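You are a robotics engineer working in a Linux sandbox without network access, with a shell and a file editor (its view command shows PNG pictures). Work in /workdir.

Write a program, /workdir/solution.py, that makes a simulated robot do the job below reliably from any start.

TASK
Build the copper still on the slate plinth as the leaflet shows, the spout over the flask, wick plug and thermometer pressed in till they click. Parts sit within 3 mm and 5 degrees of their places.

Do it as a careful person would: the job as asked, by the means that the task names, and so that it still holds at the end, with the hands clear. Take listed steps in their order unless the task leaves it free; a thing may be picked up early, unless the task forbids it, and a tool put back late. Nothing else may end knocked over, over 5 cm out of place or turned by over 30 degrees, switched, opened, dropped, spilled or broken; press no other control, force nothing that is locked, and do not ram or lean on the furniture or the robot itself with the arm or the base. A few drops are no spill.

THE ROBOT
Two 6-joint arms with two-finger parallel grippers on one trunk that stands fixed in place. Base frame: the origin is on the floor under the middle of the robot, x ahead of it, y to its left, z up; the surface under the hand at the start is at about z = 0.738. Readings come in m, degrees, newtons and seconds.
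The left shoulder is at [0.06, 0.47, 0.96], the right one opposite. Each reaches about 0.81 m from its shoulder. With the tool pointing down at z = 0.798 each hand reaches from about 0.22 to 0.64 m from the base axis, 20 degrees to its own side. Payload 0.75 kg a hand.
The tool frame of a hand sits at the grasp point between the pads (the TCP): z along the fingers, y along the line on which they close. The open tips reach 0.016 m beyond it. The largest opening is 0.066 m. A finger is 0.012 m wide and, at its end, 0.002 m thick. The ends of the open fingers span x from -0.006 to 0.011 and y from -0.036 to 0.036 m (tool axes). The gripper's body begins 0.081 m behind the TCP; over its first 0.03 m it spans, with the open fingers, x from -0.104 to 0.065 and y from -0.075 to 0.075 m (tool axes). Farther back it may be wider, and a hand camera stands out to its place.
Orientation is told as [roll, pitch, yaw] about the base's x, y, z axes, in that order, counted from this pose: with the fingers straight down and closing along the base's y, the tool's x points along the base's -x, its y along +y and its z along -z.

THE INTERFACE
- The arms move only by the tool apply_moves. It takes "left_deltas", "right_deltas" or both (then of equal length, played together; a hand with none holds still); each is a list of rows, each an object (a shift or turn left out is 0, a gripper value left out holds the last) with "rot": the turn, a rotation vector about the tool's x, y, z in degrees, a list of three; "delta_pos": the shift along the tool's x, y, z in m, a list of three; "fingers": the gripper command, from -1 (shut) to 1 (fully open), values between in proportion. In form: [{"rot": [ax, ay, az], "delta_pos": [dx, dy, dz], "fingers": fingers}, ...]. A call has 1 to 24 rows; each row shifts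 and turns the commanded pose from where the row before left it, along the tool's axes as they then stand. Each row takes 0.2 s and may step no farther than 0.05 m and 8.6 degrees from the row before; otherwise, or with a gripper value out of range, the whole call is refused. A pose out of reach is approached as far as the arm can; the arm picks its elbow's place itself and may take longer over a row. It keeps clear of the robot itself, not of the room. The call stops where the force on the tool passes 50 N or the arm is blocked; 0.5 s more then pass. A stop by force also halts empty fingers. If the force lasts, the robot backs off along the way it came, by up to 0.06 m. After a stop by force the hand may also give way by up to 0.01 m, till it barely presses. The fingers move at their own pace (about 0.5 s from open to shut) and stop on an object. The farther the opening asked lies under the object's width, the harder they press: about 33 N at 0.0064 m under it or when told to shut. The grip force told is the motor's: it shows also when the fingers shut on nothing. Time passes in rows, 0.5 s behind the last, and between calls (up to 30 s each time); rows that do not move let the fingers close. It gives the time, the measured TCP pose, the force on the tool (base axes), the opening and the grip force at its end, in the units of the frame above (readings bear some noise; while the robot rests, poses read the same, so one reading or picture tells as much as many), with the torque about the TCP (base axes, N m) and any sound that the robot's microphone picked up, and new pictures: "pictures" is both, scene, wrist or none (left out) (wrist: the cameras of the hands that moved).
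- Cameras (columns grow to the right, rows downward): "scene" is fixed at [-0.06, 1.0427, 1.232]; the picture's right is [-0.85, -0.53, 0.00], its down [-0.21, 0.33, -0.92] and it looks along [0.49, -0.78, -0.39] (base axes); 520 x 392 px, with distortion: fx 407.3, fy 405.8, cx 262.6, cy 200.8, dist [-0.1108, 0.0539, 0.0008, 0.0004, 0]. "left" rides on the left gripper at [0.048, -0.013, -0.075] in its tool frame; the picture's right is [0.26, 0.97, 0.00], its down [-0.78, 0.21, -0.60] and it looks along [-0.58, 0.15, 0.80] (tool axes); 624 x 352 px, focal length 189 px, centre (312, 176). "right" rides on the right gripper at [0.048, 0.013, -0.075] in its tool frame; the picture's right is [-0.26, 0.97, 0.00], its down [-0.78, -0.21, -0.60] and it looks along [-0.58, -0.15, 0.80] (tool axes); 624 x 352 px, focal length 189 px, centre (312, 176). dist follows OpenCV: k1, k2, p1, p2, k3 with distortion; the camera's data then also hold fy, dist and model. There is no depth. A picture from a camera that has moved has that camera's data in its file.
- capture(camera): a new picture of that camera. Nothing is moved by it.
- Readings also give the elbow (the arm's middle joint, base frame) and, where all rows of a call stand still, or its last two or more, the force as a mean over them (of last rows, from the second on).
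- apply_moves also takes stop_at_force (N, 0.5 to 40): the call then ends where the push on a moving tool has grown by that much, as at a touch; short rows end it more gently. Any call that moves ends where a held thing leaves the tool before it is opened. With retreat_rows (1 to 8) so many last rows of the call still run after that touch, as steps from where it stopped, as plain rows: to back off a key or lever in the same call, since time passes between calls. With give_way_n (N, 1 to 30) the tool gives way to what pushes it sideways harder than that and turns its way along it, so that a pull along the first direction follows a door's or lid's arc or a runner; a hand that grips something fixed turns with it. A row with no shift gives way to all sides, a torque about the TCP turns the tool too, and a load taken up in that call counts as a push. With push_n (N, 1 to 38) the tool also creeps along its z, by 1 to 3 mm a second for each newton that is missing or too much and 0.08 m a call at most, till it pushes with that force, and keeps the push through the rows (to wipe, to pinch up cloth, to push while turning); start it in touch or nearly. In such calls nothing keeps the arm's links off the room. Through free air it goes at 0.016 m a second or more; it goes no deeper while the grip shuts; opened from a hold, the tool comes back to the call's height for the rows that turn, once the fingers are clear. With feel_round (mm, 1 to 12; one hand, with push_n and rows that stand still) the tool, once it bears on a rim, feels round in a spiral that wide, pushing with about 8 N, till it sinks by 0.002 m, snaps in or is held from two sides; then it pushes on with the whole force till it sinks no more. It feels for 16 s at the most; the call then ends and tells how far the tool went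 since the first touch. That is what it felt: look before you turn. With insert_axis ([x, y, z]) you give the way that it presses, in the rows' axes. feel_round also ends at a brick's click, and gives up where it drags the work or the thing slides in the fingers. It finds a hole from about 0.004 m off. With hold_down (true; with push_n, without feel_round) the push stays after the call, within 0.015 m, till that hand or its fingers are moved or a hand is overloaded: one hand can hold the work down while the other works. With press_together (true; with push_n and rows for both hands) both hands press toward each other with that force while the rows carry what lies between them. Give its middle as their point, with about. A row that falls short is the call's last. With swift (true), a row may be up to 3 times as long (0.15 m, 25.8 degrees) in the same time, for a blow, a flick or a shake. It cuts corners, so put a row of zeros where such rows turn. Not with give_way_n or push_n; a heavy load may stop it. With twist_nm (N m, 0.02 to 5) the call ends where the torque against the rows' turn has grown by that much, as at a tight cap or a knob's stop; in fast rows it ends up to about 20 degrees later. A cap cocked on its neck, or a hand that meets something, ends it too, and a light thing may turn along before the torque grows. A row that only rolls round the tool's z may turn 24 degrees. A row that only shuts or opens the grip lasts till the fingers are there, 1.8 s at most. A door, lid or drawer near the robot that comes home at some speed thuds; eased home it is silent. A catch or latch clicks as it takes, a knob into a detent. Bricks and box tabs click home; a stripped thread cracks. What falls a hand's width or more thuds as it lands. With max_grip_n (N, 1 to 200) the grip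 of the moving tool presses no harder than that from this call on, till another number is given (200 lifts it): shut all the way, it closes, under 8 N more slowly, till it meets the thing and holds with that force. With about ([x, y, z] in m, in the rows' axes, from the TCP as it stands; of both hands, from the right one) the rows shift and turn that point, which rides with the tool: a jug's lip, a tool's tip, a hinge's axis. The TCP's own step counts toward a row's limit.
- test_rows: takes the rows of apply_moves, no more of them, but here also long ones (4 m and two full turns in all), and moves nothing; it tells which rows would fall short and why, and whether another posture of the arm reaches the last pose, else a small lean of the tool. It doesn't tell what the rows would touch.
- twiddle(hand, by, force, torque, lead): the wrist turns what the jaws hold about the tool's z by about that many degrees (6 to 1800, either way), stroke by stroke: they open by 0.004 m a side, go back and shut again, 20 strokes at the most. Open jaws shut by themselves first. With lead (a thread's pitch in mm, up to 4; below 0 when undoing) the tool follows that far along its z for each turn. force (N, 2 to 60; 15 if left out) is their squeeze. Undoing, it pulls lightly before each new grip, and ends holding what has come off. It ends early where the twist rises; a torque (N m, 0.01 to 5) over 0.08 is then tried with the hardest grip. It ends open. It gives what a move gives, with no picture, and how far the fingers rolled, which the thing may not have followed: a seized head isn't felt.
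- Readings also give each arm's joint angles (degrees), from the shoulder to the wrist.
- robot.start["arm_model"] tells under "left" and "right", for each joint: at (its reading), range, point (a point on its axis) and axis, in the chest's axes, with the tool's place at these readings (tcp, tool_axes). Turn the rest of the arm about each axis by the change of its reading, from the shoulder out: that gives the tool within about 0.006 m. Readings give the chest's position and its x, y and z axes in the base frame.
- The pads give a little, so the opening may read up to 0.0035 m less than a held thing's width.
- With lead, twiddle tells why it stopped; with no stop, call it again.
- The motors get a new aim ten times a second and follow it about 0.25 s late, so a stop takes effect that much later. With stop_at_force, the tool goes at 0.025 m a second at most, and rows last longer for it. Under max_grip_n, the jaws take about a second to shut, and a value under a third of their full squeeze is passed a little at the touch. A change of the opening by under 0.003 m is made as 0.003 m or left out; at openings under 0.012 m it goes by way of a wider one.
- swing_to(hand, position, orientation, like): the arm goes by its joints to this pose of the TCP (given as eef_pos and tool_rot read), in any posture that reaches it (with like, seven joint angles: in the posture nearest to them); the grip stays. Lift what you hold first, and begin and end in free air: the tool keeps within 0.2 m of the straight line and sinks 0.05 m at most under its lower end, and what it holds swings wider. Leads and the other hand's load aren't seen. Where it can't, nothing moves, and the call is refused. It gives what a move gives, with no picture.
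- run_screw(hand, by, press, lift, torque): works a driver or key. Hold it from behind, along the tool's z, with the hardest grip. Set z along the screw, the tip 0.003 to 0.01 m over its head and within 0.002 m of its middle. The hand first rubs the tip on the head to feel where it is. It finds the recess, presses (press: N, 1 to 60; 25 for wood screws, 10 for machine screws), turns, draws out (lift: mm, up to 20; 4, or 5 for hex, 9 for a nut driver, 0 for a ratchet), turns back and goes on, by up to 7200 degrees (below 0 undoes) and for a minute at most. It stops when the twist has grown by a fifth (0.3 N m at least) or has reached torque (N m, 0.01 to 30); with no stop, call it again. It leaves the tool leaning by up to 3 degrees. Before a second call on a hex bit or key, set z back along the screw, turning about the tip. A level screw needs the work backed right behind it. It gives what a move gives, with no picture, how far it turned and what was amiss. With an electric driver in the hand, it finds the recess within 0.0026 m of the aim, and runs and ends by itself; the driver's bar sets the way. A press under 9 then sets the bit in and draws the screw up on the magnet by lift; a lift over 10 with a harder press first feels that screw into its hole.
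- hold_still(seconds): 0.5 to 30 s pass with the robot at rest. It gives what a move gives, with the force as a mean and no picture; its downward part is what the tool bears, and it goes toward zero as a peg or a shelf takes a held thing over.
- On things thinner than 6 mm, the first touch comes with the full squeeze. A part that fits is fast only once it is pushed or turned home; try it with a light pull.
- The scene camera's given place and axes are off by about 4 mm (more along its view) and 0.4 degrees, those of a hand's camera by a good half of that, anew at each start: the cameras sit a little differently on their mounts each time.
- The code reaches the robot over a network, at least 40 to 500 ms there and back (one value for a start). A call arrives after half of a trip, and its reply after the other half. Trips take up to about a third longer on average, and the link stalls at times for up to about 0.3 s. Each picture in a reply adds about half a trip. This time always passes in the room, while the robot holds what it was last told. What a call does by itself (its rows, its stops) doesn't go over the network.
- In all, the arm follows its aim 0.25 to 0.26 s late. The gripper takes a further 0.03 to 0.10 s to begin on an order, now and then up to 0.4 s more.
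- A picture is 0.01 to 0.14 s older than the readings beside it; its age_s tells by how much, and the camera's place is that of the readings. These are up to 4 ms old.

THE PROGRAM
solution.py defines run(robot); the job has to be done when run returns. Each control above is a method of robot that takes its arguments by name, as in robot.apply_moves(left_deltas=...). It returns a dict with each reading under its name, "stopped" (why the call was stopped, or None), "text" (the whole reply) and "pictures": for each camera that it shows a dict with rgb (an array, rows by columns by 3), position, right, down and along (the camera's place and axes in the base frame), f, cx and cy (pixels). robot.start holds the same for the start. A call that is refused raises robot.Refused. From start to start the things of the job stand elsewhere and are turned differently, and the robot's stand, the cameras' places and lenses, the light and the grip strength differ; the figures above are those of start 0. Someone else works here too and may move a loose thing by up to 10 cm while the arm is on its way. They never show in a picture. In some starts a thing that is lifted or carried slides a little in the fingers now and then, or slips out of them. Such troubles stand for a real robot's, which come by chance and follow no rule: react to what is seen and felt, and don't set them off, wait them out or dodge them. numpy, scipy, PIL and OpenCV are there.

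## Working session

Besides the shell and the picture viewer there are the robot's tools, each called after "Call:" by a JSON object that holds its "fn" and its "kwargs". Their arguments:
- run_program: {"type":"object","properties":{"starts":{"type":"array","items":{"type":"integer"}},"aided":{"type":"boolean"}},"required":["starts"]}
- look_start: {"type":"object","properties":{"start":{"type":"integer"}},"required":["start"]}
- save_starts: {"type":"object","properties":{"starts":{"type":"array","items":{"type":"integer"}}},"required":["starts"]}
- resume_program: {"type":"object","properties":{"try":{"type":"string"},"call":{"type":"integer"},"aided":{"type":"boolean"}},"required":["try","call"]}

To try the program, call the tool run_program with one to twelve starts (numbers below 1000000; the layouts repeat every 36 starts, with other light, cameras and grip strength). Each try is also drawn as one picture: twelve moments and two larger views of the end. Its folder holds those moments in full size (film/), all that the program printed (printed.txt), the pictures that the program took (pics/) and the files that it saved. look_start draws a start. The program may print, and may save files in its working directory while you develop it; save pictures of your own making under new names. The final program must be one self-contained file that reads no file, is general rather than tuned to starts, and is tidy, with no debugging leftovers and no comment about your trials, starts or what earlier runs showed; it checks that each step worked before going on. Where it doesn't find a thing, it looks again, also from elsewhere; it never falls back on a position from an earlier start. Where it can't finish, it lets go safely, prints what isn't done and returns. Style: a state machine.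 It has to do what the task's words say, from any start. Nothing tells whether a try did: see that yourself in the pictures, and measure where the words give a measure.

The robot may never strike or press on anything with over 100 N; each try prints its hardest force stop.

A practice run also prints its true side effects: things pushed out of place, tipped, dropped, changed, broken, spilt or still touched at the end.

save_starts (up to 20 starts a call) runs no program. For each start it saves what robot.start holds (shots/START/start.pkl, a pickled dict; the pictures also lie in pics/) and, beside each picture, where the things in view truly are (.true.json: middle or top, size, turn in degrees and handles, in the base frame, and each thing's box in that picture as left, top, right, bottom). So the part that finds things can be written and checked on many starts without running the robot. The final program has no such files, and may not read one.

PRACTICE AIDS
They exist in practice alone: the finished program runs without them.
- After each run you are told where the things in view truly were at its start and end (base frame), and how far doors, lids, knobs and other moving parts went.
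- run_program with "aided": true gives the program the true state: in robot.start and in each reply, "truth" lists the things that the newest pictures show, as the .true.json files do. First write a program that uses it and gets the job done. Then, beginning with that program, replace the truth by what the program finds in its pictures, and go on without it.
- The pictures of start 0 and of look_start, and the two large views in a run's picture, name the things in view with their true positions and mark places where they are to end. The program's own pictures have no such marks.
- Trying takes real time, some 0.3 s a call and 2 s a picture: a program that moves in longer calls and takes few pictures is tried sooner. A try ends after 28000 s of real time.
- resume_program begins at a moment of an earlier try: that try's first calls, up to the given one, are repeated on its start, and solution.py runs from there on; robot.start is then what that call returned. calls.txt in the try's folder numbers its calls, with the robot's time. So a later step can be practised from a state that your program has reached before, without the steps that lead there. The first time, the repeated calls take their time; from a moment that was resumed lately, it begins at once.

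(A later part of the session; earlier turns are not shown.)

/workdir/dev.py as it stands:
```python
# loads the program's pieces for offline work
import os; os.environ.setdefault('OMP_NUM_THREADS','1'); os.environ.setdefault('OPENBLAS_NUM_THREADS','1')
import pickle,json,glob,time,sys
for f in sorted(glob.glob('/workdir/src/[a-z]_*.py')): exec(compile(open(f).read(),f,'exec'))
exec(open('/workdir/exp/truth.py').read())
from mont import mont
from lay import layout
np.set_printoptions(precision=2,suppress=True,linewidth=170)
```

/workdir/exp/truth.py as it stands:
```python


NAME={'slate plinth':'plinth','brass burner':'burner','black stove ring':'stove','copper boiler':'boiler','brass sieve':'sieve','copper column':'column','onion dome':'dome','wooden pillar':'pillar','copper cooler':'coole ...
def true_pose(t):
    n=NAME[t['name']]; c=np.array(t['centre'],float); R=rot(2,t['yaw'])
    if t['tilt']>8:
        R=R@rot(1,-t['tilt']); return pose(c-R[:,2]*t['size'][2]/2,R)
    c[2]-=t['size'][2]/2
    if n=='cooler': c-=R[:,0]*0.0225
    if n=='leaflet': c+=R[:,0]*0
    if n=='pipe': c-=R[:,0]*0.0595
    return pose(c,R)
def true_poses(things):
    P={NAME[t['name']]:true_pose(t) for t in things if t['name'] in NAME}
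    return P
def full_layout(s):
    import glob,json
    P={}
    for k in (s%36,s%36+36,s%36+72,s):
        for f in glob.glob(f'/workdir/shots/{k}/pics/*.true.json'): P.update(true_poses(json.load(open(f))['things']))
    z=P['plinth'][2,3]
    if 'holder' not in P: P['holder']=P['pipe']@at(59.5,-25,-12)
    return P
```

```bash
cd /workdir && cat src/c_* && cat build.py ed.py ds.sh
```

```text
# ---------------------------------------------------------------- the kit (sizes in mm)

BROWN, BRASS, BLACK, GREY, WHITE, TABLE = range(6)
SLAB, BURNER_RING, PILLAR_RING, FLASK_RING, PIPE_SPAN = 20.0, -85.0, 35.0, 107.8, 120.0


def at(x=0.0, y=0.0, z=0.0, rotation=None):
    return pose(np.array([x, y, z]) * MM, rotation)


def hoop(stuff, inner, outer, low, high, frame=None, **edges):
    return Lathe(stuff, [(inner, low), (outer, low), (outer, high), (inner, high), (inner, low)], frame, **edges)


SHAPES = {
    "plinth": Shape(Block(GREY, (-150, -59.8, 0.5), (150, 59.8, SLAB)),
                    *[hoop(BRASS, r, r + 3, SLAB, 25.7, at(x))
                      for x, r in ((BURNER_RING, 22.5), (PILLAR_RING, 25.3), (FLASK_RING, 22.3))]),
    "holder": Shape(Block(BROWN, (-100, -50, 0), (100, 50, 6)),
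                    *[hoop(BROWN, r - 5, r, 6, top, at(x, y))
                      for x, y, r, top in ((-60, 25, 10, 66), (60, 25, 10, 19.5), (-45, -28, 11, 17.3), (35, -28, 8.8, 21.7))]),
    "burner": Shape(Lathe(BRASS, [(0, 0), (20.2, 0), (21, 17.6), (18.3, 22.7), (9.5, 24.2), (9.5, 28), (7.2, 28),
                                  (5.8, 26.8), (5.8, 16), (0, 16)])),
    "flask": Shape(Lathe(GREY, [(0, 0), *curve((20.3, 0), (21.1, 7), (20.8, 15), (16.2, 29), (11.8, 43), (11.3, 52),
                                               (12.4, 62)), (0, 62)])),
    "pillar": Shape(Lathe(BROWN, [(0, 0), (24.1, 0), (24.1, 8.4), (13.6, 20), (13.6, 61.5), (26, 70.2), (26, 82),
                                 (21.2, 82), (21.2, 73.8), (0, 73.8)])),
    "wick": Shape(Lathe(BRASS, [(0, 0), (3.8, 0), (5.4, 1.2), (5.4, 8.3), (9.55, 8.3), (9.55, 17.4), (8, 18.6), (0, 18.6)]),
                  Lathe(WHITE, [(0, 18.6), (3.1, 18.6), (3.1, 26), (0, 26)]), spacing=1.5),
    "stove": Shape(hoop(BLACK, 27.3, 30.1, 0, 10.6), hoop(BLACK, 27, 30, 44.8, 58),
                   hoop(BLACK, 27.7, 29.4, 10.6, 44.8, rims=False, limbs=False)),
    "boiler": Shape(Lathe(BROWN, [(0, 0), (25.4, 0), (25.4, 7.5),
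                                   *curve((32.1, 7.5), (40.3, 19), (42, 32), (36.2, 50), (26.3, 60.3), pieces=3),
                                   (26.3, 80), (24.5, 80), (24.5, 59.7), (19.2, 59.7), (19.2, 10), (0, 10)])),
    "sieve": Shape(Lathe(BRASS, [(0, 0), (22.5, 0), (22.5, 2.2), (2.5, 2.2), (2.5, 23.3), (6, 23.3), (6, 35), (0, 35)]),
                   spacing=2),
    "column": Shape(Lathe(BROWN, [(20.4, 0), (22.6, 0), (22.6, 9.8), (26, 9.8), (26, 50), (24, 50), (24, 11), (20.4, 11),
                                   (20.4, 0)])),
    "dome": Shape(Lathe(BROWN, [(0, 0), (22.8, 0), (22.8, 9.9),
                                 *curve((26.5, 9.9), (30, 23.5), (25.3, 36), (15.1, 45), (9, 50.1), pieces=3),
                                 (9, 64), (5.7, 64), (5.7, 50), (0, 50)])),
    "cooler": Shape(Lathe(BROWN, [(0, 0), (19.3, 0), (19.3, 8.2), (29.6, 8.2), (29.6, 79), (30.6, 81), (30.6, 83),
                                   (28.3, 83), (28.3, 10.5), (0, 10.5)]),
                    rod(BRASS, 2.2, (29.6, 0, 21), (71.7, 0, 18.2)), rod(BRASS, 2.2, (71.7, 0, 18.2), (73.4, 0, 6.5))),
    "coil": Shape(hoop(BROWN, 21.8, 26, 0, 57),
                  Lathe(BRASS, [(0, 74), (8.9, 74), (8.9, 94), (5.7, 94), (5.7, 80), (0, 80)])),
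    "pipe": Shape(Lathe(BRASS, [(0, 42), (4, 42), (4, 54), (8.9, 54), (8.9, 82), (4.2, 82), (4.2, 68), (0, 68)]),
                  rod(BRASS, 6.4, (8, 0, 61.8), (16.4, 0, 61.8)), rod(BROWN, 5.8, (16.4, 0, 61.8), (49.3, 0, 66.1)),
                  rod(BROWN, 5.8, (49.3, 0, 66.1), (110.5, 0, 49.4)), rod(BROWN, 5.8, (110.5, 0, 49.4), (117.6, 0, 19)),
                  Lathe(BRASS, [(0, 0), (4, 0), (4, 10.6), (7, 10.6), (7, 19), (0, 19)], at(PIPE_SPAN))),
    "thermometer": Shape(Lathe(GREY, [(0, 0), (2.9, 0), (2.9, 15), (16, 15), (16, 25), (15.1, 26.7), (0, 26.7)]),
                         Lathe(WHITE, [(0, 26), (14, 26), (14, 26.8), (0, 26.8)], rims=False, limbs=False), spacing=2),
}
KEYED = ("plinth", "holder", "cooler", "pipe")       # the things that are not round
PIPE_IN_HOLDER = at(-60, 25, 12)


@dataclass
class Step:
    """One step of the leaflet: where a part goes and how it is held."""
    name: str
    base: str               # the part that it sits on
    seat: np.ndarray        # its pose on that part
    depth: float            # how far it goes down into its seat
    over: float             # how far it goes down past other parts before that
    width: float            # its width where it is gripped
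    band: float             # the height at which it is gripped
    reach: float            # how far the finger tips go past that place
    brim: float             # the highest place at which it can be gripped
    keyed: bool = False     # its turn about the upright matters
    head: float = 0.0       # of a plug that clicks in: the height at which it is pressed
    play: float = 16.0      # by how much the open fingers are wider than it
    risk: float = 0.0       # what the planner charges for this grip

    @property
    def clicks(self):
        return self.head > 0

    def sparing(self):
        """The same step with a grip that needs less room."""
        return replace(self, band=self.brim, reach=3, play=8, risk=4.0)


STEPS = [
    Step("burner", "plinth", at(BURNER_RING, 0, SLAB), 7, 0, 42, 15, 4, 15.5),
    Step("flask", "plinth", at(FLASK_RING, 0, SLAB), 7, 0, 23, 54, 9, 57),
    Step("pillar", "plinth", at(PILLAR_RING, 0, SLAB), 7, 0, 52, 76, 12, 78),
    Step("wick", "burner", at(z=20), 8, 0, 19, 15.3, 4, 14.8, head=18.6, play=11),
    Step("stove", "plinth", at(BURNER_RING, 0, SLAB), 7, 39, 60, 51, 12, 54),
    Step("boiler", "stove", at(z=50), 8, 0, 52, 71, 8, 76),
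    Step("sieve", "boiler", at(z=60), 20, 0, 12, 29, 8, 31),
    Step("column", "boiler", at(z=70), 10, 15, 52, 38, 14, 46),
    Step("dome", "column", at(z=40), 10, 0, 18, 58, 6, 60),
    Step("cooler", "pillar", at(z=74.2), 8, 0, 60, 66, 14, 75, keyed=True),
    Step("coil", "cooler", at(z=10.5), 72.5, 0, 18, 86, 8, 90),
    Step("pipe", "dome", at(z=10), 12, 0, 18, 76, 6, 78, keyed=True),
    Step("thermometer", "pipe", at(z=69.5), 12.5, 0, 32, 20.5, 9, 21.5, head=26.7),
]
ORDER = {step.name: number for number, step in enumerate(STEPS)}
# The plinth can be towed by any of its rings; here the seat is that ring's place.
TOWS = [Step("plinth", "table", at(x), 0, 0, width, 27, 2.5, 27, keyed=True)
        for x, width in ((BURNER_RING, 51), (PILLAR_RING, 56.6), (FLASK_RING, 50.6))]
import sys,glob
src=''.join(open(f).read() for f in sorted(glob.glob('/workdir/src/[a-z]_*.py')))
if sys.argv[1]!='final':
    src+=open('/workdir/exp/truth.py').read()+open('/workdir/exp/devrun.py').read().replace('#DEVOPTS','\n'.join(sys.argv[2:]))
open('/workdir/solution.py','w').write(src)
def sub(f,a,b):
    f=f if '/' in f else [g for g in __import__('glob').glob('/workdir/src/*.py') if g.split('/')[-1].startswith(f)][0]
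    s=open(f).read(); assert s.count(a)==1,(f,a,s.count(a)); open(f,'w').write(s.replace(a,b))
def between(f,a,b,new):
    f=f if '/' in f else [g for g in __import__('glob').glob('/workdir/src/*.py') if g.split('/')[-1].startswith(f)][0]
    s=open(f).read(); assert s.count(a)==1,(f,a,s.count(a)); i=s.index(a); j=s.index(b,i+1) if b else len(s); open(f,'w').write(s[:i]+new+s[j:])
#!/bin/bash
# short view of dev logs
for r in "$@"; do echo "== $r"; python - $r <<'PY'
import sys,re
o=[]
for l in open(f'/workdir/runs/{sys.argv[1]}/dev.txt'):
    w=l.split()
    if not w: continue
    if w[0]=='approach': o.append(f"\n{w[1][:4]}@{w[3]}{w[6][0].upper()}{'' if w[7] not in('onto=table','onto=holder') else '>'+w[7][5]}{'s' if w[8]!='risk=0' else ''}c{float(w[9][5:]):.0f}")
    elif w[0] in('survey','inspect','retry','push_home','put_aside'): o.append(w[0][:4]+'@'+w[w.index('call')+1])
    elif w[0] in('TROUBLE','REFUSED','Not','The','Traceback'): o.append('<'+l.strip()[:70]+'>')
    elif w[0]=='SOUND': o.append(w[3].strip("']")+w[1])
    elif w[0]=='stray': o.append(re.sub(' +',' ',l.strip()))
    elif w[0]=='find' and w[2]=='no': o.append('no-'+w[1][:4])
    elif w[0]=='find' and '*' not in w[3] and w[1]!='holder': o.append('?'+w[1][:4])
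    elif w[0]=='true':
        v=[[float(x) for x in g.split()] for g in re.findall(r'\[([^\]]*)\]',l)]; h=lambda a:(a[0]**2+a[1]**2)**.5
        o.append(f"t{v[0][0]:.0f} s{h(v[1]):.1f}{'' if abs(v[1][2])<1.1 else f'z{v[1][2]:.0f}'} p{h(v[2]):.1f} e{h(v[3]):.1f}")
print(' '.join(o).replace(' \n',' | '))
PY
done
```

```bash
cd /workdir && cat exp/devrun.py && ./ds.sh 023_start64 023_start57 023_start53 023_start38
```

```text
# ======================= development wrapper
import pickle, time, os, json, traceback
np.set_printoptions(precision=1, suppress=True, linewidth=170)
DEV=dict(aided=True, resume=None, stop=None)
#DEVOPTS
import builtins
_OUT=[]
def print(*a,**k):
    if not _OUT: _OUT.append(open('dev.txt','w',buffering=1))
    builtins.print(*a,file=_OUT[0],**k)
    if str(a[0]).startswith(('Not in','The still','Traceback')): builtins.print(*[str(x)[-400:] for x in a])

def overlay(view, bodies, k=2):
    im=cv2.resize((255*(view.rgb[:,:,::-1]/255.)**.75).astype(np.uint8),None,fx=k,fy=k,interpolation=cv2.INTER_CUBIC)
    for b in bodies:
        e=Edges(view,b,[o for o in bodies if o is not b]); s=e.support(view)
        for (x,y),q in zip((e.uv+.5)*k-.5,s): cv2.circle(im,(int(round(x)),int(round(y))),0,(255,255,0) if q>.4 else (255,0,255),-1)
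    return im[::-1,::-1].copy()

class Logged:
    def __init__(s, robot):
        s.r=robot; s.start=robot.start; s.Refused=robot.Refused; s.log=[]; s.n=0; s.truth={}; s.fresh={}; s.pic=None; s.t=0; s.centres={}
        s.see(robot.start)
    def see(s,r):
        if r.get('truth'):
            s.fresh=true_poses(r['truth']); s.truth.update(s.fresh); s.raw=r['truth']; s.centres.update({NAME[t['name']]:t['centre'] for t in s.raw if t['name'] in NAME})
    def __getattr__(s, name):
        if name.startswith('__'): raise AttributeError(name)
        def f(**k):
            try: r=getattr(s.r,name)(**k)
            except s.Refused as e: print('  REFUSED',name,str(e)[:300]); raise
            s.n+=1; s.t=r.get('time_s',s.t)
            if name=='capture': s.see(r); s.pic=r['pictures'][k['camera']]
            if r.get('stopped') or 'out of reach' in r['text']: print('  STOPPED',s.n,r.get('stopped'),[l for l in r['text'].split('\n') if 'reach' in l])
            snd=[l for l in r['text'].split('\n') if 'sound' in l.lower() or 'heard' in l.lower() or 'click' in l.lower() or 'thud' in l.lower()]
            if snd: print('  SOUND',s.n,snd)
            s.log.append((s.n,name,k,{a:b for a,b in r.items() if a!='pictures'})); return r
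        return f

LOOKS=[]; NOTES=[]
_fit=fit
def fit(view,body,*a,**k):
    m=_fit(view,body,*a,**k)
    if len(NOTES)<60: NOTES.append((body.name,None if m is None else (round(float(m.support),2),m.count,round(m.surprise))))
    return m
_look=World.look
def look(self,arm,slack=None):
    NOTES.clear(); t0=time.process_time(); view,seen=_look(self,arm,slack); R=self.robot; t1=time.process_time()
    LOOKS.append(dict(n=R.n,hand=arm.hand,pic=R.pic,camera=view.camera,clear=(view.clear>0),bodies={b.name:b.T for b in self.bodies()},truth=dict(R.fresh),raw=getattr(R,'raw',None),state=STATE[0],q=[a.q for a in self.arms],opening=[a.opening for a in self.arms],tools=[a.T for a in self.arms],mounts=[a.camera.local for a in self.arms],floor=self.table.T[2,3],step=JOB[0].step and JOB[0].step.name))
    l=LOOKS.pop(); l['clear']=cv2.imencode('.png',l['clear'].astype(np.uint8))[1]; l['pic']=dict(l['pic'],rgb=cv2.imencode('.png',l['pic']['rgb'])[1]); os.makedirs('looks',exist_ok=True); pickle.dump(l,open(f'looks/{R.n:04d}.pkl','wb'))
    j=JOB[0]; focus=[j.step.name,j.step.base] if j.step else []
    o=' '.join(f'{n[:4]}{m}' for n,m in NOTES if n in focus or (m and m[0]<.3 and m[1]>50))
    if j.step and j.step.name in R.fresh:
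        ref='plinth' if STATE[0] in('approach','grasp','lift') else j.step.base
        if ref in R.truth:
            e=(j.part.T[:3,3]-self.things[ref].T[:3,3])-(R.truth[j.step.name][:3,3]-R.truth[ref][:3,3]); o+=f' | err vs {ref[:4]} {e*1e3}'
        o+=f" tilt {angle_between(j.part.T[:3,2],UP):.1f}/{[t['tilt'] for t in R.raw if NAME.get(t['name'])==j.step.name]}"
    print(f'   look {R.n} {arm.hand[0]} {t1-t0:.1f}s',o.replace(', ',','))
    return view,seen
World.look=look
_settle=Arm.settle
def settle(self,goal,point,*a,**k):
    n=self.robot.n; r=_settle(self,goal,point,*a,**k); m=self.miss(goal,apply(self.T,point)); print(f'   settle {self.robot.n-n}x',m[:3]*1e3,np.degrees(m[3:])); return r
Arm.settle=settle
_line=Arm.line
def line(self,goal,pace=.5,learn=True):
    _line(self,goal,pace,learn)
    if not learn: m=self.miss(goal,self.T[:3,3]); print(f'   line {self.robot.n} at',JOB[0].offset() if self.load else np.r_[m[:3]*1e3,np.degrees(m[3:])],f'behind {-m[2]*1e3:.1f}','F',self.wrench[:3])
Arm.line=line
_push=Arm.push
def push(self,force,point,anchor):
    r=_push(self,force,point,anchor); print(f'   push {self.robot.n} at',JOB[0].offset() if self.load else (self.T[:3,3]-anchor[:3,3])*1e3,f'F {self.bearing():.1f} {self.wrench[2]}'); return r
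Arm.push=push
OFF=lambda a: JOB[0].offset() if a.load else (apply(a.T,[.0036,0,.016])-apply(JOB[0].part.T,[0,0,JOB[0].step.head*MM]))/MM
_sink=Arm.sink; _command=Arm.command; TRACE=[]
def command(self,aims,pace=1.):
    r=_command(self,aims,pace)
    if TRACE: TRACE.append('%.1f,%.1f,%.1f(o%.2f F%.1f)'%(*OFF(self),self.aim[1]-self.q[1]-self.lead[0,1],self.bearing()))
    return r
Arm.command=command
def sink(self,point,drop):
    TRACE.append('%.1f,%.1f,%.1f(F%.1f)'%(*OFF(self),self.bearing()))
    try: r=_sink(self,point,drop); print(f'   sink {self.robot.n} {r}',*TRACE); return r
    finally: TRACE.clear()
Arm.sink=sink
_travel=Arm.travel
def travel(self,route):
    _travel(self,route); print(f'   travel {self.hand[0]} {len(route)} ->',np.round(self.angles),'off',self.angles-route[-1])
Arm.travel=travel
_stray=World.stray
def stray(self,thing,views):
    r=_stray(self,thing,views)
    if r is not None: print('   stray',thing.name,(r.T[:3,3]-thing.T[:3,3])*1e3,round(angle_between(r.T[:3,2],thing.T[:3,2])))
    if STATE[0]!='check': return r
    R=self.robot; st=JOB[0].step
    if st.name in R.fresh and st.base in R.truth and JOB[0].leg.final: print('   true seat',st.name[:4],[t['tilt'] for t in R.raw if NAME.get(t['name'])==st.name],(R.truth[st.name][:3,3]-R.truth[st.base][:3,3])@R.truth['plinth'][:3,:3]*1e3-st.seat[:3,3]*1e3,'pl',(apply(inv(R.truth['plinth']),R.truth[st.name][:3,3])-(inv(self.things['plinth'].T)@drawn_place(self,st))[:3,3])*1e3,'est',(thing.T[:3,3]-drawn_place(self,st)[:3,3])@R.truth['plinth'][:3,:3]*1e3)
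    return r
World.stray=stray
STATE=['']; JOB=[None]; GROUND=[None,None]

_picture=World.picture
def picture(self,arm):
    v=_picture(self,arm); R=self.robot; v.n=R.n
    if STATE[0]=='survey':
        os.makedirs('sv',exist_ok=True); pickle.dump(dict(n=R.n,hand=arm.hand,q=[a.q for a in self.arms],opening=[a.opening for a in self.arms],pic=dict(R.pic,rgb=cv2.imencode('.png',R.pic['rgb'])[1]),truth=getattr(R,'raw',None)),open(f'sv/{R.n:04d}.pkl','wb'))
    return v
World.picture=picture
def star(W,b):
    R=W.robot
    if b.name not in R.centres or 'plinth' not in R.truth: return ''
    d=np.linalg.norm(apply(W.things['plinth'].T@inv(R.truth['plinth']),R.centres[b.name])-b.middle)
    return f'*{d*1e3:.0f}mm' if d<.03 else ''
def told(W,f): return f'{f.contrast*100:.0f},{f.support*100:.0f}@{f.body.middle[0]*100:.0f},{f.body.middle[1]*100:.0f}t{angle_between(f.body.T[:3,2],UP):.0f}'+star(W,f.body)
FINDS=[]
_finds=Finder.finds
def finds(self,thing,rests):
    r=_finds(self,thing,rests); FINDS.extend(r); return r
Finder.finds=finds
_locate=Job.locate
def locate(self,finder,thing):
    FINDS.clear(); t0=time.process_time(); r=_locate(self,finder,thing)
    print('   find',thing.name,'YES' if thing.known else 'no',star(self.world,thing.body) if thing.known else '',*[told(self.world,f) for f in FINDS],f'{time.process_time()-t0:.0f}s'); return r
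Job.locate=locate
_review=World.review
def review(self,views):
    r=_review(self,views); print('   review',len(views),[t.name for t in r]); return r
World.review=review
def run(robot):
    R=Logged(robot)
    import sys,types; m=types.ModuleType(__name__); m.__dict__.update(globals()); sys.modules[__name__]=m
    if DEV['resume']:
        job,name,R.truth,g=pickle.load(open(DEV['resume'],'rb')); job.world.robot=R; job.world.ground=g and pickle.load(open(os.path.join(os.path.dirname(DEV['resume']),os.path.basename(g)),'rb'))
        for n,t in job.world.things.items(): t.shape=SHAPES[n]
        for a in job.world.arms: a.robot=R
        R.n=int(DEV['resume'].split('ck_')[1].split('_')[0])
    else: job=Job(R); name='begin'
    JOB[0]=job
    os.makedirs('ck',exist_ok=True); t0=time.time()
    try:
        state=getattr(job,name)
        while state:
            name=state.__name__.replace('aided_',''); STATE[0]=name
            print(f"{name} {job.step.name if job.step else ''} call {R.n} t={R.t:.0f} real={time.time()-t0:.0f}"+(f' {job.leg.arm.hand} onto={job.leg.onto.name} risk={job.step.risk:.0f} cost={job.leg.cost:.1f} q={np.round(job.leg.pick)}' if name=='approach' else ''))
            job.world.robot=None
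            for a in job.world.arms: a.robot=None
            for t in job.world.things.values(): t.shape=None
            views,job.views,lead,job.lead,ground,job.world.ground=job.views,[],job.lead,None,job.world.ground,None
            if ground is not GROUND[0]: GROUND[:]=[ground,os.path.abspath(f'ck/ground_{R.n}.pkl')]; pickle.dump(ground,open(GROUND[1],'wb'))
            try: pickle.dump((job,name,R.truth,GROUND[1]),open(f'ck/ck_{R.n}_{name}.pkl','wb'))
            except Exception as e: print('no ck',e)
            job.views,job.lead,job.world.ground=views,lead,ground
            for n,t in job.world.things.items(): t.shape=SHAPES[n]
            job.world.robot=R
            for a in job.world.arms: a.robot=R
            if DEV['stop'] and job.step and (job.step.name,name)==tuple(DEV['stop']): break
            try: state=state()
            except Trouble as t: print('TROUBLE',R.n,name,t); state=job.recover
    except Exception: print(traceback.format_exc())
    finally:
        pickle.dump(R.log,open('log.pkl','wb'))
== 023_start64
surv@6 no-wick no-wick insp@50 | plin@57R>tc2 | burn@80Rc3 t0 s0.5 p0.5 e1.2 | flas@129Rc2 t0 s0.9 p0.9 e0.5 | pill@185Rc2 t0 s0.8 p0.8 e0.6 | wick@247R>tc8 stray wick [ 1. 1. -3.] 2 | wick@278Rc7 retr@320 retr@337 retr@355 retr@372 retr@390 retr@407 retr@426 snap446 t0 s0.0 p1.8 e1.5 | stov@454Rc4 t0 s1.5 p1.5 e0.3 | boil@515Rc3 <TROUBLE 522 grasp the boiler is not where it was> surv@524 | boil@568Rc3 t0 s0.0 p0.5 e1.5 | siev@622Rc3 stray sieve [ 0.8 -0.1 -0.6] 2 t0 s1.0 p1.5 e0.6 | colu@672L>tc5 | colu@701Rc2 t0 s0.0 p1.1 e2.1 | dome@757L>tc6 | dome@787Rc3 <TROUBLE 803 lift the right arm fell short (stopped in row 5 (right han> surv@805 | dome@849Rc3 t0 s1.4 p1.5 e2.6 | cool@905Rc4 t0 s0.5 p0.3 e0.5 | coil@959Rc3 t0 s0.5 p1.8 e1.1 |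 pipe@1024R>hc6 stray pipe [17.9 -3.8 -5.1] 2 | pipe@1080Rc4 t0 s0.9 p1.3 e1.8 | ther@1127Rc4 snap1176 t0 s0.5 p1.1 e2.2 <The still is built.>
== 023_start57
surv@6 no-wick no-wick insp@50 | plin@57R>tc1 | burn@79Rc8 t0 s0.9 p0.9 e0.4 | flas@124Rc1 t0 s0.8 p0.8 e0.4 | pill@173Rc2 t0 s1.0 p1.0 e0.1 | wick@221R>tc12 | wick@247Rc9 <TROUBLE 296 press the right arm fell short (out of reach)> put_@296 snap301 <TROUBLE 305 set_down the right arm fell short (stopped in row 2 (right> put_@305 <TROUBLE 312 set_down the right arm fell short (stopped in row 2 (right> put_@312 <TROUBLE 319 set_down the right arm fell short (stopped in row 2 (right> put_@319 <TROUBLE 323 set_down the right arm fell short (stopped in row 8 (right> put_@323 <TROUBLE 328 set_down the right arm fell short (stopped in row 2 (right> put_@328 <TROUBLE 332 set_down the right arm fell short (stopped in row 7 (right> put_@332 <TROUBLE 336 set_down the right arm fell short (stopped in row 7 (right> put_@336 <TROUBLE 342 set_down the right arm fell short (stopped in row 2 (right> put_@342 <TROUBLE 347 set_down the right arm fell short (stopped in row 2 (right> put_@347 <TROUBLE 352 set_down the right arm fell short (stopped in row 2 (right> put_@352 <TROUBLE 356 set_down the right arm fell short (stopped in row 8 (right> put_@356 <TROUBLE 360 set_down the right arm fell short (stopped in row 7 (right> put_@360 <TROUBLE 365 set_down the right arm fell short (stopped in row 2 (right> put_@365 <TROUBLE 370 set_down the right arm fell short (stopped in row 2 (right> put_@370 <TROUBLE 374 set_down the right arm fell short (stopped in row 9 (right> put_@374 <TROUBLE 379 set_down the right arm fell short (stopped in row 2 (right> put_@379 <TROUBLE 384 set_down the right arm fell short (stopped in row 2 (right> put_@384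 <TROUBLE 388 set_down the right arm fell short (stopped in row 7 (right> put_@388 <TROUBLE 393 set_down the right arm fell short (stopped in row 2 (right> <Not in place: wick, stove, boiler, sieve, column, dome, cooler, coil, >
== 023_start53
surv@6 no-hold no-pipe no-ther no-wick no-ther no-wick no-wick no-wick insp@50 | plin@58R>tc1 <TROUBLE 79 tow the plinth is not where it was> surv@81 | plin@125R>tc1 | plin@145R>tc1 | burn@164Rc4 t0 s0.5 p0.5 e0.7 | flas@221Rc1 t0 s0.8 p0.8 e0.3 | pill@273Rc1 t0 s0.8 p0.8 e0.2 | wick@330Rc6 snap372 t0 s0.0 p0.5 e0.2 | stov@380L>tc8 | stov@408Rc4 t0 s0.5 p0.5 e1.0 | boil@455L>tc6 | boil@479Rc3 t0 s1.0 p1.2 e1.1 | siev@536L>tc5 | siev@567Rc3 retr@607 t0 s1.0 p1.2 e0.7 | colu@639L>tsc12 <TROUBLE 654 carry the left arm fell short (stopped in row 6 (left hand> surv@657 | colu@701L>tc7 | colu@728Rc3 t0 s1.0 p0.5 e0.8 | dome@792L>tc6 | dome@823Rc4 t0 s0.0 p1.7 e0.9 | cool@882Rc4 retr@938 retr@963 t0 s0.7 p0.7 e1.8 | coil@990Rc2 t0 s0.6 p0.2 e0.6 | pipe@1051Rc5 t0 s0.4 p0.6 e0.5 | ther@1100Rc5 snap1145 <TROUBLE 1154 release the right arm fell short (out of reach)> surv@1156 | ther@1201Rc3 t0 s1.2 p0.5 e0.5 push@1257 t0 s1.2 p0.5 e0.7 push@1283 t0 s0.4 p0.5 e0.7 push@1309 t0 s0.4 p0.5 e0.8 push@1336 t0 s0.4 p0.5 e0.9 push@1363 t0 s0.4 p0.5 e0.9 push@1393 t0 s0.4 p0.5 e1.1 push@1421 t0 s0.4 p0.5 e1.2 push@1448 t0 s0.4 p0.5 e1.2 <Not in place: thermometer>
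== 023_start38
surv@6 no-wick no-wick insp@50 | plin@59R>tc1 | plin@81R>tc1 | burn@103Lc4 t0 s0.1 p0.1 e0.4 | flas@155Rc6 t0 s0.8 p0.8 e0.9 | pill@206Rc3 retr@244 t0 s0.2 p0.2 e0.6 <TROUBLE 279 choose no grip takes the wick to its place> surv@279 <TROUBLE 324 choose no grip takes the wick to its place> surv@324 <TROUBLE 368 choose no grip takes the wick to its place> surv@368 <TROUBLE 412 choose no grip takes the wick to its place> <Not in place: wick, stove, boiler, sieve, column, dome, cooler, coil, >
```

```bash
cd /workdir && cat src/e_* && python ov.py 023_start64 burner 45 4 300 301 both; ls v/o.png
```

```text
# ---------------------------------------------------------------- fitting models to pictures

RANDOM = np.random.default_rng(0)


def scatter(shift, lean, height=None, spin=None, axis=UP):
    """Covariance of a pose: shift across and height along the axis (mm), lean and spin (degrees)."""
    along = np.outer(axis, axis)
    across = np.eye(3) - along
    S = np.zeros((6, 6))
    S[:3, :3] = (across * shift ** 2 + along * (shift if height is None else height) ** 2) * MM ** 2
    S[3:, 3:] = (across * lean ** 2 + along * (lean if spin is None else spin) ** 2) * math.radians(1) ** 2
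    return S


def scan(view, edges, steps, pivot, blur):
    """Scores many small rigid steps (rows of six) by the edge ridges under the moved edge points."""
    stride = 1 + len(edges) // 200
    points, doubled = edges.points[::stride], edges.doubled()[::stride].astype(np.float32)
    back = inv(view.camera)
    R = back[:3, :3] @ Rotation.from_rotvec(steps[:, 3:]).as_matrix()
    local = (points - pivot) @ R.transpose(0, 2, 1) + apply(back, pivot + steps[:, :3])[:, None]
    uv = view.pixels(local.astype(np.float32))
    ridges = sample(view.blurred(blur), uv[..., 0], uv[..., 1])
    inside = ((uv > 0) & (uv < view.size - 1)).all(-1)
    return ((ridges * doubled).sum(2) * inside).mean(1)


def search(view, edges, S, pivot, spread):
    """The step that suits the picture best, among those that the covariance S allows."""
    root = np.linalg.cholesky(S).T
    z = RANDOM.normal(size=(int(min(4000, 250 * spread)), 6)) * 1.2
    blurs = [b for b in (5, 3, 2) if b < 0.7 * spread] + [1.2, 1.2]
    for blur in blurs:
        best = z[np.argsort(0.003 * (z * z).sum(1) - scan(view, edges, z @ root, pivot, blur))[:24]]
        z = np.repeat(best, 16, axis=0)
        z += RANDOM.normal(size=z.shape) * RANDOM.random((len(z), 1)) * min(0.7, 1.5 * blur / spread)
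    return best[0] @ root


@dataclass
class Match:
    """A body fitted to a picture."""
    body: Body
    step: np.ndarray
    covariance: np.ndarray
    support: float
    count: int
    surprise: float

    @property
    def merit(self):
        return self.support - 0.006 * max(self.surprise - 6, 0)


def fit(view, body, S, others=(), edges=None):
    """Moves the body, within the covariance S, till its edges lie on the picture's. None if it is out of sight."""
    pivot, prior, step = body.middle, np.linalg.inv(S), np.zeros(6)
    edges = edges or Edges(view, body, others)
    if len(edges) < 15:
        return None
    J = edges.jacobian(pivot)
    spread = math.sqrt(np.mean(((J @ S) * J).sum(1)))
    if spread > 1.3:
        step = search(view, edges, S, pivot, spread)
    for reach in (4, 3, 2.5):
        if step.any():
            edges = Edges(view, body.at(nudged(body.T, step, pivot)), others)
        if len(edges) < 15:
            return None
        J, d = edges.jacobian(pivot + step[:3]), np.zeros(6)
        offsets, weights = edges.peaks(view, reach)
        for sigma in np.geomspace(0.55 * reach, 0.22 * reach, 6):
            w = weights * np.exp(-0.5 * ((offsets - (J @ d)[:, None]) / sigma) ** 2)
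            agree = w.max(1)
            w /= (w.sum(1, keepdims=True) + 0.15) * 3.0 * max(sigma, 0.7) ** 2
            H = J.T @ (J * w.sum(1)[:, None]) + prior
            d = np.linalg.solve(H, J.T @ (w * offsets).sum(1) - prior @ step)
        step = np.r_[step[:3] + d[:3], rotvec(turn(d[3:]) @ turn(step[3:]))]
    return Match(body.at(nudged(body.T, step, pivot)), step, np.linalg.inv(H), agree.mean(), len(edges),
                 step @ prior @ step)
v/o.png
```

View /workdir/v/o.png

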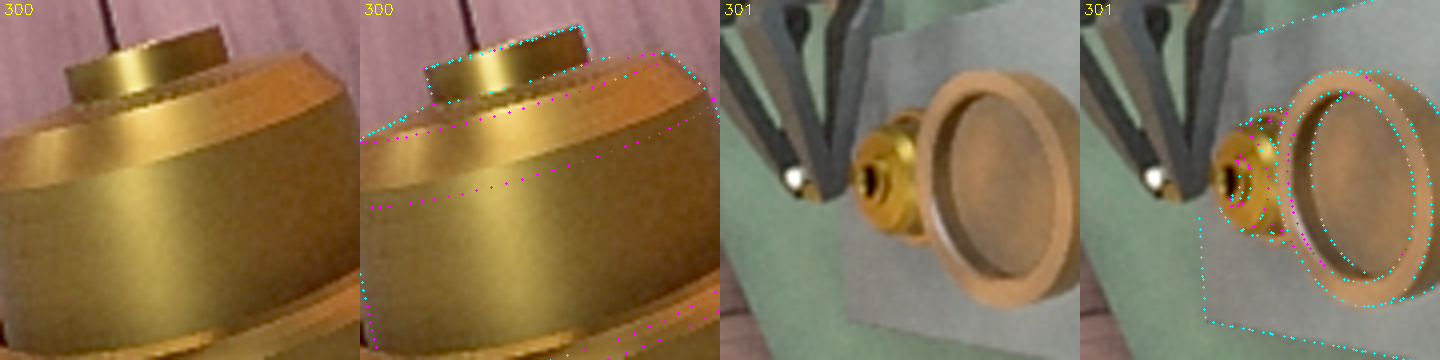

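```bash
cd /workdir && awk '/^approach wick call 278/,/^retry wick call 337/' runs/023_start64/dev.txt | cut -c1-260; grep -n "STOPPED" runs/023_start64/dev.txt runs/023_start53/dev.txt | cut -c1-400
```

```text
approach wick call 278 t=441 real=440 right onto=burner risk=0 cost=7.3 q=[ 59.  45.  80.  -7.  65. -29.]
   travel r 1 -> [ 59.  41.  79.  -6.  70. -30.] off [-0.1  0.3 -0.5  0.2  0.4 -0.3]
   look 281 r 0.2s wick(0.45,95,1) wick(0.11,105,5) | err vs plin [-13.3 -10.4  -3.4] tilt 88.9/[90]
grasp wick call 281 t=449 real=445
   look 283 r 0.1s wick(0.49,112,2) | err vs plin [-13.3 -10.5  -3.4] tilt 89.0/[90]
   settle 1x [-0.5  0.6 -0.1] [-0.2  0.1  0.2]
   settle 3x [-0.9  0.7  0.5] [-0.1 -0.2  0. ]
lift wick call 289 t=460 real=451
   look 291 r 0.1s wick(0.5,91,2) | err vs plin [-13.9 -10.4  -3.1] tilt 88.9/[90]
carry wick call 291 t=463 real=454
   travel r 2 -> [  15.   51.   83.  143.   35. -154.] off [ 0.4  0.  -0.1  0.3 -0.4 -0.1]
   look 294 r 0.1s burn(0.4,209,0) wick(0.5,89,1) | err vs burn [3.1 1.9 0.2] tilt 0.8/[2]
align wick call 294 t=470 real=460
   travel l 1 -> [-54.  56.  40.  31.  33.  81.] off [-1.7  0.2 -0.6  1.   0.8  1. ]
   look 297 l 0.1s burn(0.42,93,2) | err vs burn [3.1 1.9 0.2] tilt 0.8/[2]
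   settle 1x [ 0.2 -0.4 -1.6] [-0.3  0.4  0.5]
   look 300 r 0.1s burn(0.38,169,8) wick(0.47,85,0) | err vs burn [2.8 2.2 0. ] tilt 0.3/[1]
   look 301 l 0.1s burn(0.33,71,1) | err vs burn [2.8 2.2 0. ] tilt 0.3/[1]
insert wick call 301 t=480 real=472
   look 304 r 0.1s burn(0.39,164,4) wick(0.46,85,0) | err vs burn [3.  1.6 0.3] tilt 0.7/[2]
   look 305 l 0.1s burn(0.41,56,1) | err vs burn [3.  1.6 0.3] tilt 0.7/[2]
   settle 7x [ 0.7 -0.3  0.6] [ 0.1  0.6 -0.1]
   sink 316 True 0.2,0.6,11.4(F-1.1) 0.4,0.5,10.6(o0.12 F2.2) -0.3,0.1,8.0(o0.17 F1.7) -0.1,0.1,7.9(o0.38 F4.7) 0.0,0.1,7.9(o0.54 F5.6)
press wick call 316 t=498 real=490
   push 317 at [0.1 0.1 7.7] F 10.0 10.9
   look 319 r 0.1s burn(0.42,154,2) wick(0.51,71,1) | err vs burn [3.6 2.5 0.4] tilt 0.6/[0]
   look 320 l 0.1s burn(0.44,42,0) | err vs burn [3.6 2.5 0.4] tilt 0.6/[0]
retry wick call 320 t=501 real=495
   look 322 r 0.1s burn(0.38,177,4) wick(0.46,86,0) | err vs burn [ 3.4  2.8 -0.2] tilt 0.2/[1]
   look 323 l 0.1s burn(0.36,71,1) | err vs burn [ 3.4  2.8 -0.2] tilt 0.2/[1]
insert wick call 323 t=504 real=499
   look 326 r 0.1s burn(0.38,164,4) wick(0.46,85,0) | err vs burn [3.4 2.7 0.6] tilt 0.4/[1]
   look 327 l 0.1s burn(0.33,65,0) | err vs burn [3.4 2.7 0.6] tilt 0.4/[1]
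   settle 1x [ 0.3 -0.2  0.6] [ 0.2 -0.2 -0.3]
   sink 332 True 0.2,0.0,11.4(F-2.0) -0.3,-0.2,8.8(o-0.05 F1.5) -0.4,-0.4,7.6(o0.13 F1.7) -0.3,-0.5,7.5(o0.37 F5.3) -0.2,-0.5,7.5(o0.48 F7.3)
press wick call 332 t=514 real=509
   push 333 at [-0.1 -0.5  7.4] F 8.9 9.9
   push 334 at [ 0.1 -0.5  7.2] F 13.7 14.7
   look 336 r 0.1s burn(0.42,148,4) wick(0.55,73,0) | err vs burn [ 3.4  1.8 -0. ] tilt 0.5/[1]
   look 337 l 0.1s burn(0.42,47,0) | err vs burn [ 3.4  1.8 -0. ] tilt 0.5/[1]
retry wick call 337 t=518 real=516
runs/023_start64/dev.txt:563:  STOPPED 802 stopped in row 5 (right hand): the held thing left the tool; the commanded pose is now the measured one []
runs/023_start53/dev.txt:469:  STOPPED 653 stopped in row 6 (left hand): the held thing left the tool; the commanded pose is now the measured one []
runs/023_start53/dev.txt:785:  STOPPED 1153 None ['right hand out of reach, approached as far as the arm can: row 12 (row 12: the arm is stretched; short by 0.004 m and 0.0 degrees)']
```

```bash
cd /workdir && cat ov.py ck.py && cat src/d_* | sed -n 1,160p
```

```text
from dev import *
def pic(l): return dict(l['pic'],rgb=cv2.imdecode(l['pic']['rgb'],1))
def looks(run): return [pickle.load(open(f,'rb')) for f in sorted(glob.glob(sorted(glob.glob(f'/workdir/runs/{run}')+glob.glob(f'/workdir/runs/{run}_*'))[0]+'/looks/*.pkl'))]
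def mkview(l):
    v=View(pic(l),l['camera']); c=cv2.imdecode(l['clear'],0)
    v.clear=np.minimum(cv2.distanceTransform(c,cv2.DIST_L2,3),99); v.ridges*= (v.clear>3)[...,None].astype(np.int16)
    return v
def bodies(l): return [Body(n,SHAPES[n],T) for n,T in l['bodies'].items()]
def crop(v,point,half=50,k=5,bs=(),gamma=.7,dots=True):
    uv=v.pixels(apply(inv(v.camera),point)); x,y=np.round(uv).astype(int)
    pad=cv2.copyMakeBorder(v.rgb,400,400,400,400,cv2.BORDER_CONSTANT)
    x=int(np.clip(x,-300,900)); y=int(np.clip(y,-300,650))
    im=pad[y+400-half:y+400+half,x+400-half:x+400+half]
    im=cv2.resize((255*(im[:,:,::-1]/255.)**gamma).astype(np.uint8),None,fx=k,fy=k,interpolation=cv2.INTER_CUBIC)
    if dots:
      for b in bs:
        e=Edges(v,b,[o for o in bs if o is not b]); s=e.support(v)
        for (a,c),q in zip((e.uv-[x-half,y-half]+.5)*k-.5,s): cv2.circle(im,(int(round(a)),int(round(c))),1 if k>3 else 0,(255,255,0) if q>.4 else (255,0,255),-1)
    return im[::-1,::-1].copy()
def label(im,t):
    cv2.putText(im,str(t),(3,14),0,.5,(0,255,255)); return im
if __name__=='__main__':
    run,name,half,k=sys.argv[1],sys.argv[2],int(sys.argv[3]),int(sys.argv[4]); ns=[int(a) for a in sys.argv[5:] if a.isdigit()]
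    L=looks(run); ims=[]
    for l in L:
        if l['n'] in ns:
            v=mkview(l); bs=bodies(l); p=[b for b in bs if b.name==name][0].middle
            if 'both' in sys.argv: ims.append(label(crop(v,p,half,k,bs,dots=False),l['n']))
            ims.append(label(crop(v,p,half,k,bs,dots='raw' not in sys.argv),l['n']))
    mont(ims,max(1,1600//(2*half*k)),'v/o.png')
from ov import *
import types
class U(pickle.Unpickler):
    def find_class(s,m,n): return globals()[n] if n in('Job','World','Arm','Thing','Step','Leg','Ground','Body','Shape','Lathe','Block') else super().find_class(m,n)
def ck(run,n,name='*'):
    f=sorted(glob.glob(f'/workdir/runs/{run}/ck/ck_{n}_{name}.pkl'))[0]; J,name,truth,g=U(open(f,'rb')).load()
    for k,t in J.world.things.items(): t.shape=SHAPES[k]
    J.world.ground=g and U(open(os.path.join(os.path.dirname(f),os.path.basename(g)),'rb')).load(); J.truth=truth
    return J
ST={s.name:s for s in STEPS}
def gmap(W):
    G=W.ground; im=np.dstack([G.room*0,np.minimum(G.room*4000,120),G.height*850]).astype(np.uint8)
    for b in W.bodies():
        c=np.round((apply(b.T,b.shape.points)-G.origin)/CELL).astype(int); im[c[:,0],c[:,1]]=255,200,200
    return im[::-1,::-1].copy()
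if __name__=='__main__':
    mont([label(gmap(ck(*a.split(':')).world),a) for a in sys.argv[1:]],3,'v/o.png',1.4)


# ---------------------------------------------------------------- pictures

def packed(image):
    return np.round(np.clip(image, -7.9, 7.9) * 4096).astype(np.int16)


def sample(image, u, v):
    """Values of a packed map between its pixels."""
    return cv2.remap(image, u.astype(np.float32), v.astype(np.float32), cv2.INTER_LINEAR,
                     borderMode=cv2.BORDER_REPLICATE) / np.float32(4096)


class View:
    """A hand camera's picture, with the camera's pose and the maps that models are matched with."""

    def __init__(self, picture, camera, hands=()):
        self.rgb, self.camera = picture["rgb"], camera
        self.f, self.centre = picture["f"] * 1.003, np.array([picture["cx"], picture["cy"]]) - 0.5
        self.size = np.array(self.rgb.shape[1::-1])
        blind = np.zeros(self.rgb.shape[:2], np.uint8)
        for piece in hands:
            local = apply(inv(camera), piece)
            if local[:, 2].mean() > 0.012:
                cv2.fillConvexPoly(blind, cv2.convexHull(np.round(self.pixels(local)).astype(np.int32)), 1)
        self.clear = np.minimum(cv2.distanceTransform(1 - blind, cv2.DIST_L2, 3), 99).round().astype(np.uint8)
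        smooth = cv2.GaussianBlur(self.rgb.astype(np.float32), (0, 0), 0.7)
        level = cv2.GaussianBlur(smooth.mean(2), (0, 0), 2.0) + 14.0
        soft = cv2.GaussianBlur(smooth, (0, 0), 1.5) + 14.0
        slopes = []
        for dx, dy in ((1, 0), (0, 1)):
            d = cv2.Sobel(smooth, cv2.CV_32F, dx, dy, scale=1 / 8)
            rel = d / soft
            slopes.append(cv2.merge([0.7 * d.mean(2) / level, 1.3 * (rel[..., 0] - rel[..., 1]),
                                     0.7 * (rel[..., 2] - rel[..., 1])]))
        gx, gy = slopes
        self.gx, self.gy = packed(gx), packed(gy)
        xx, yy, xy = (gx ** 2).sum(2), (gy ** 2).sum(2), (gx * gy).sum(2)
        power = xx + yy
        self.grain = max(0.006, 1.6 * math.sqrt(np.percentile(power[self.clear > 4], 40)))
        scale = 1.6 * cv2.GaussianBlur(power, (0, 0), 1.6) + (2 * self.grain) ** 2
        self.ridges = packed(cv2.merge([(xx - yy) / scale, 2 * xy / scale]) * (self.clear > 3)[..., None])
        self.arm = self.q = self.colours = None
        self._blurred = {}

    def pixels(self, points):
        """Picture coordinates of points given in the camera's frame."""
        return points[..., :2] / np.maximum(points[..., 2:], 0.004) * self.f + self.centre

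    def project(self, points):
        """Picture coordinates of points in the base frame, and whether the picture has them clear of the hands."""
        local = apply(inv(self.camera).astype(points.dtype), points.reshape(-1, 3)).reshape(points.shape)
        uv = self.pixels(local)
        return uv, (self.look_up(self.clear, uv) > 3) & (local[..., 2] > 0.02)

    def rays(self, uv):
        """Unit rays through pixels, in the base frame."""
        return unit(np.c_[(uv - self.centre) / self.f, np.ones(len(uv))]) @ self.camera[:3, :3].T

    def look_up(self, image, uv, outside=0):
        """Nearest-pixel values of a map at picture coordinates."""
        ij = np.round(uv).astype(np.int32)
        inside = ((ij >= 0) & (ij < self.size)).all(-1)
        values = image[ij[..., 1] * inside, ij[..., 0] * inside]
        values[~inside] = outside
        return values

    def blurred(self, sigma):
        if sigma not in self._blurred:
            self._blurred[sigma] = packed(cv2.GaussianBlur(self.ridges / np.float32(4096), (0, 0), sigma) * math.hypot(1, sigma / 1.2))
        return self._blurred[sigma]


@dataclass
class Body:
    """A thing with a pose in the base frame."""
    name: str
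    shape: Shape
    T: np.ndarray

    def at(self, T):
        return Body(self.name, self.shape, T)

    @property
    def middle(self):
        return apply(self.T, self.shape.middle)

    def hit(self, eye, rays):
        return self.shape.hit(apply(inv(self.T), eye), rays @ self.T[:3, :3])


def hidden(eye, points, bodies):
    """Which points lie behind any of the bodies."""
    reach = np.linalg.norm(points - eye, axis=1)
    rays = (points - eye) / reach[:, None]
    out = np.zeros(len(points), bool)
    for body in bodies:
        out |= body.hit(eye, rays) < reach - 0.8 * MM
    return out


class Edges:
    """The edges of a body that a view should show."""

    def __init__(self, view, body, others=(), cell=2.5):
        eye, back = view.camera[:3, 3], inv(view.camera)
        points, across, out = body.shape.outline(apply(inv(body.T), eye))
        points, across, out = apply(body.T, points), across @ body.T[:3, :3].T, out @ body.T[:3, :3].T
        local = apply(back, points)
        uv = view.pixels(local)
        inside = (local[:, 2] > 0.015) & ((uv > 2) & (uv < view.size - 3)).all(1)
        k = np.flatnonzero(inside & (view.look_up(view.clear, uv) > 4))
        flat = (across @ view.camera[:3, :3])[:, :2]
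        key = np.c_[uv[k] // cell, (local[k, 2] // 0.01), flat[k, 0] > 0] @ [1, 1e3, 1e6, 1e9]
        k = k[np.unique(key, return_index=True)[1]]
        k = k[~hidden(eye, points[k] + 0.35 * MM * out[k], [body, *others])]
        self.points, self.across, self.uv, self.normal = points[k], across[k], uv[k], unit(flat[k])
        self.gain = view.f / (local[k, 2] * np.maximum(np.linalg.norm(flat[k], axis=1), 0.1))

    def __len__(self):
        return len(self.points)

    def doubled(self):
        n = self.normal
        return np.c_[n[:, 0] ** 2 - n[:, 1] ** 2, 2 * n[:, 0] * n[:, 1]]

    def strength(self, view, reach):
        """The picture's edge strength along each normal, in half pixels out to reach."""
        steps = np.arange(-reach, reach + 0.1, 0.5)
        n = self.normal
        u, v = (self.uv[:, k:k + 1] + n[:, k:k + 1] * steps for k in (0, 1))
        nx, ny = n[:, :1, None], n[:, 1:, None]
        gx = sum(sample(view.gx, u - s * n[:, 1:], v + s * n[:, :1]) for s in (-1, 0, 1)) / 3
        gy = sum(sample(view.gy, u - s * n[:, 1:], v + s * n[:, :1]) for s in (-1, 0, 1)) / 3
        along, aside = ((gx * nx + gy * ny) ** 2).sum(2), ((gy * nx - gx * ny) ** 2).sum(2)
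        return steps, np.sqrt(np.maximum(along - 2 * aside, 0)) * (view.look_up(view.clear, np.dstack([u, v])) > 2)

    def peaks(self, view, reach):
        """Offsets and weights of the strength's peaks along each normal."""
        steps, e = self.strength(view, reach)
        a, b, c = e[:, :-2], e[:, 1:-1], e[:, 2:]
        peak = (b > a) & (b >= c)
        offset = steps[1:-1] + 0.25 * (c - a) / np.maximum(2 * b - a - c, 1e-9) * peak
        weight = peak * b * b / (b * b + (2 * view.grain) ** 2) * (b / (e.max(1, keepdims=True) + 1e-9)) ** 0.5
        best = np.argsort(-weight, axis=1)[:, :4]
        return np.take_along_axis(offset, best, 1), np.take_along_axis(weight, best, 1)

    def support(self, view):
        """How well each edge point is borne out by the picture, 0 to 1."""
        if not len(self):
            return np.zeros(0)
        offset, weight = self.peaks(view, 3)
        return (weight * np.exp(-0.5 * (offset / 0.8) ** 2)).max(1)

    def jacobian(self, pivot):
        return self.gain[:, None] * np.c_[self.across, np.cross(self.points - pivot, self.across)]
```

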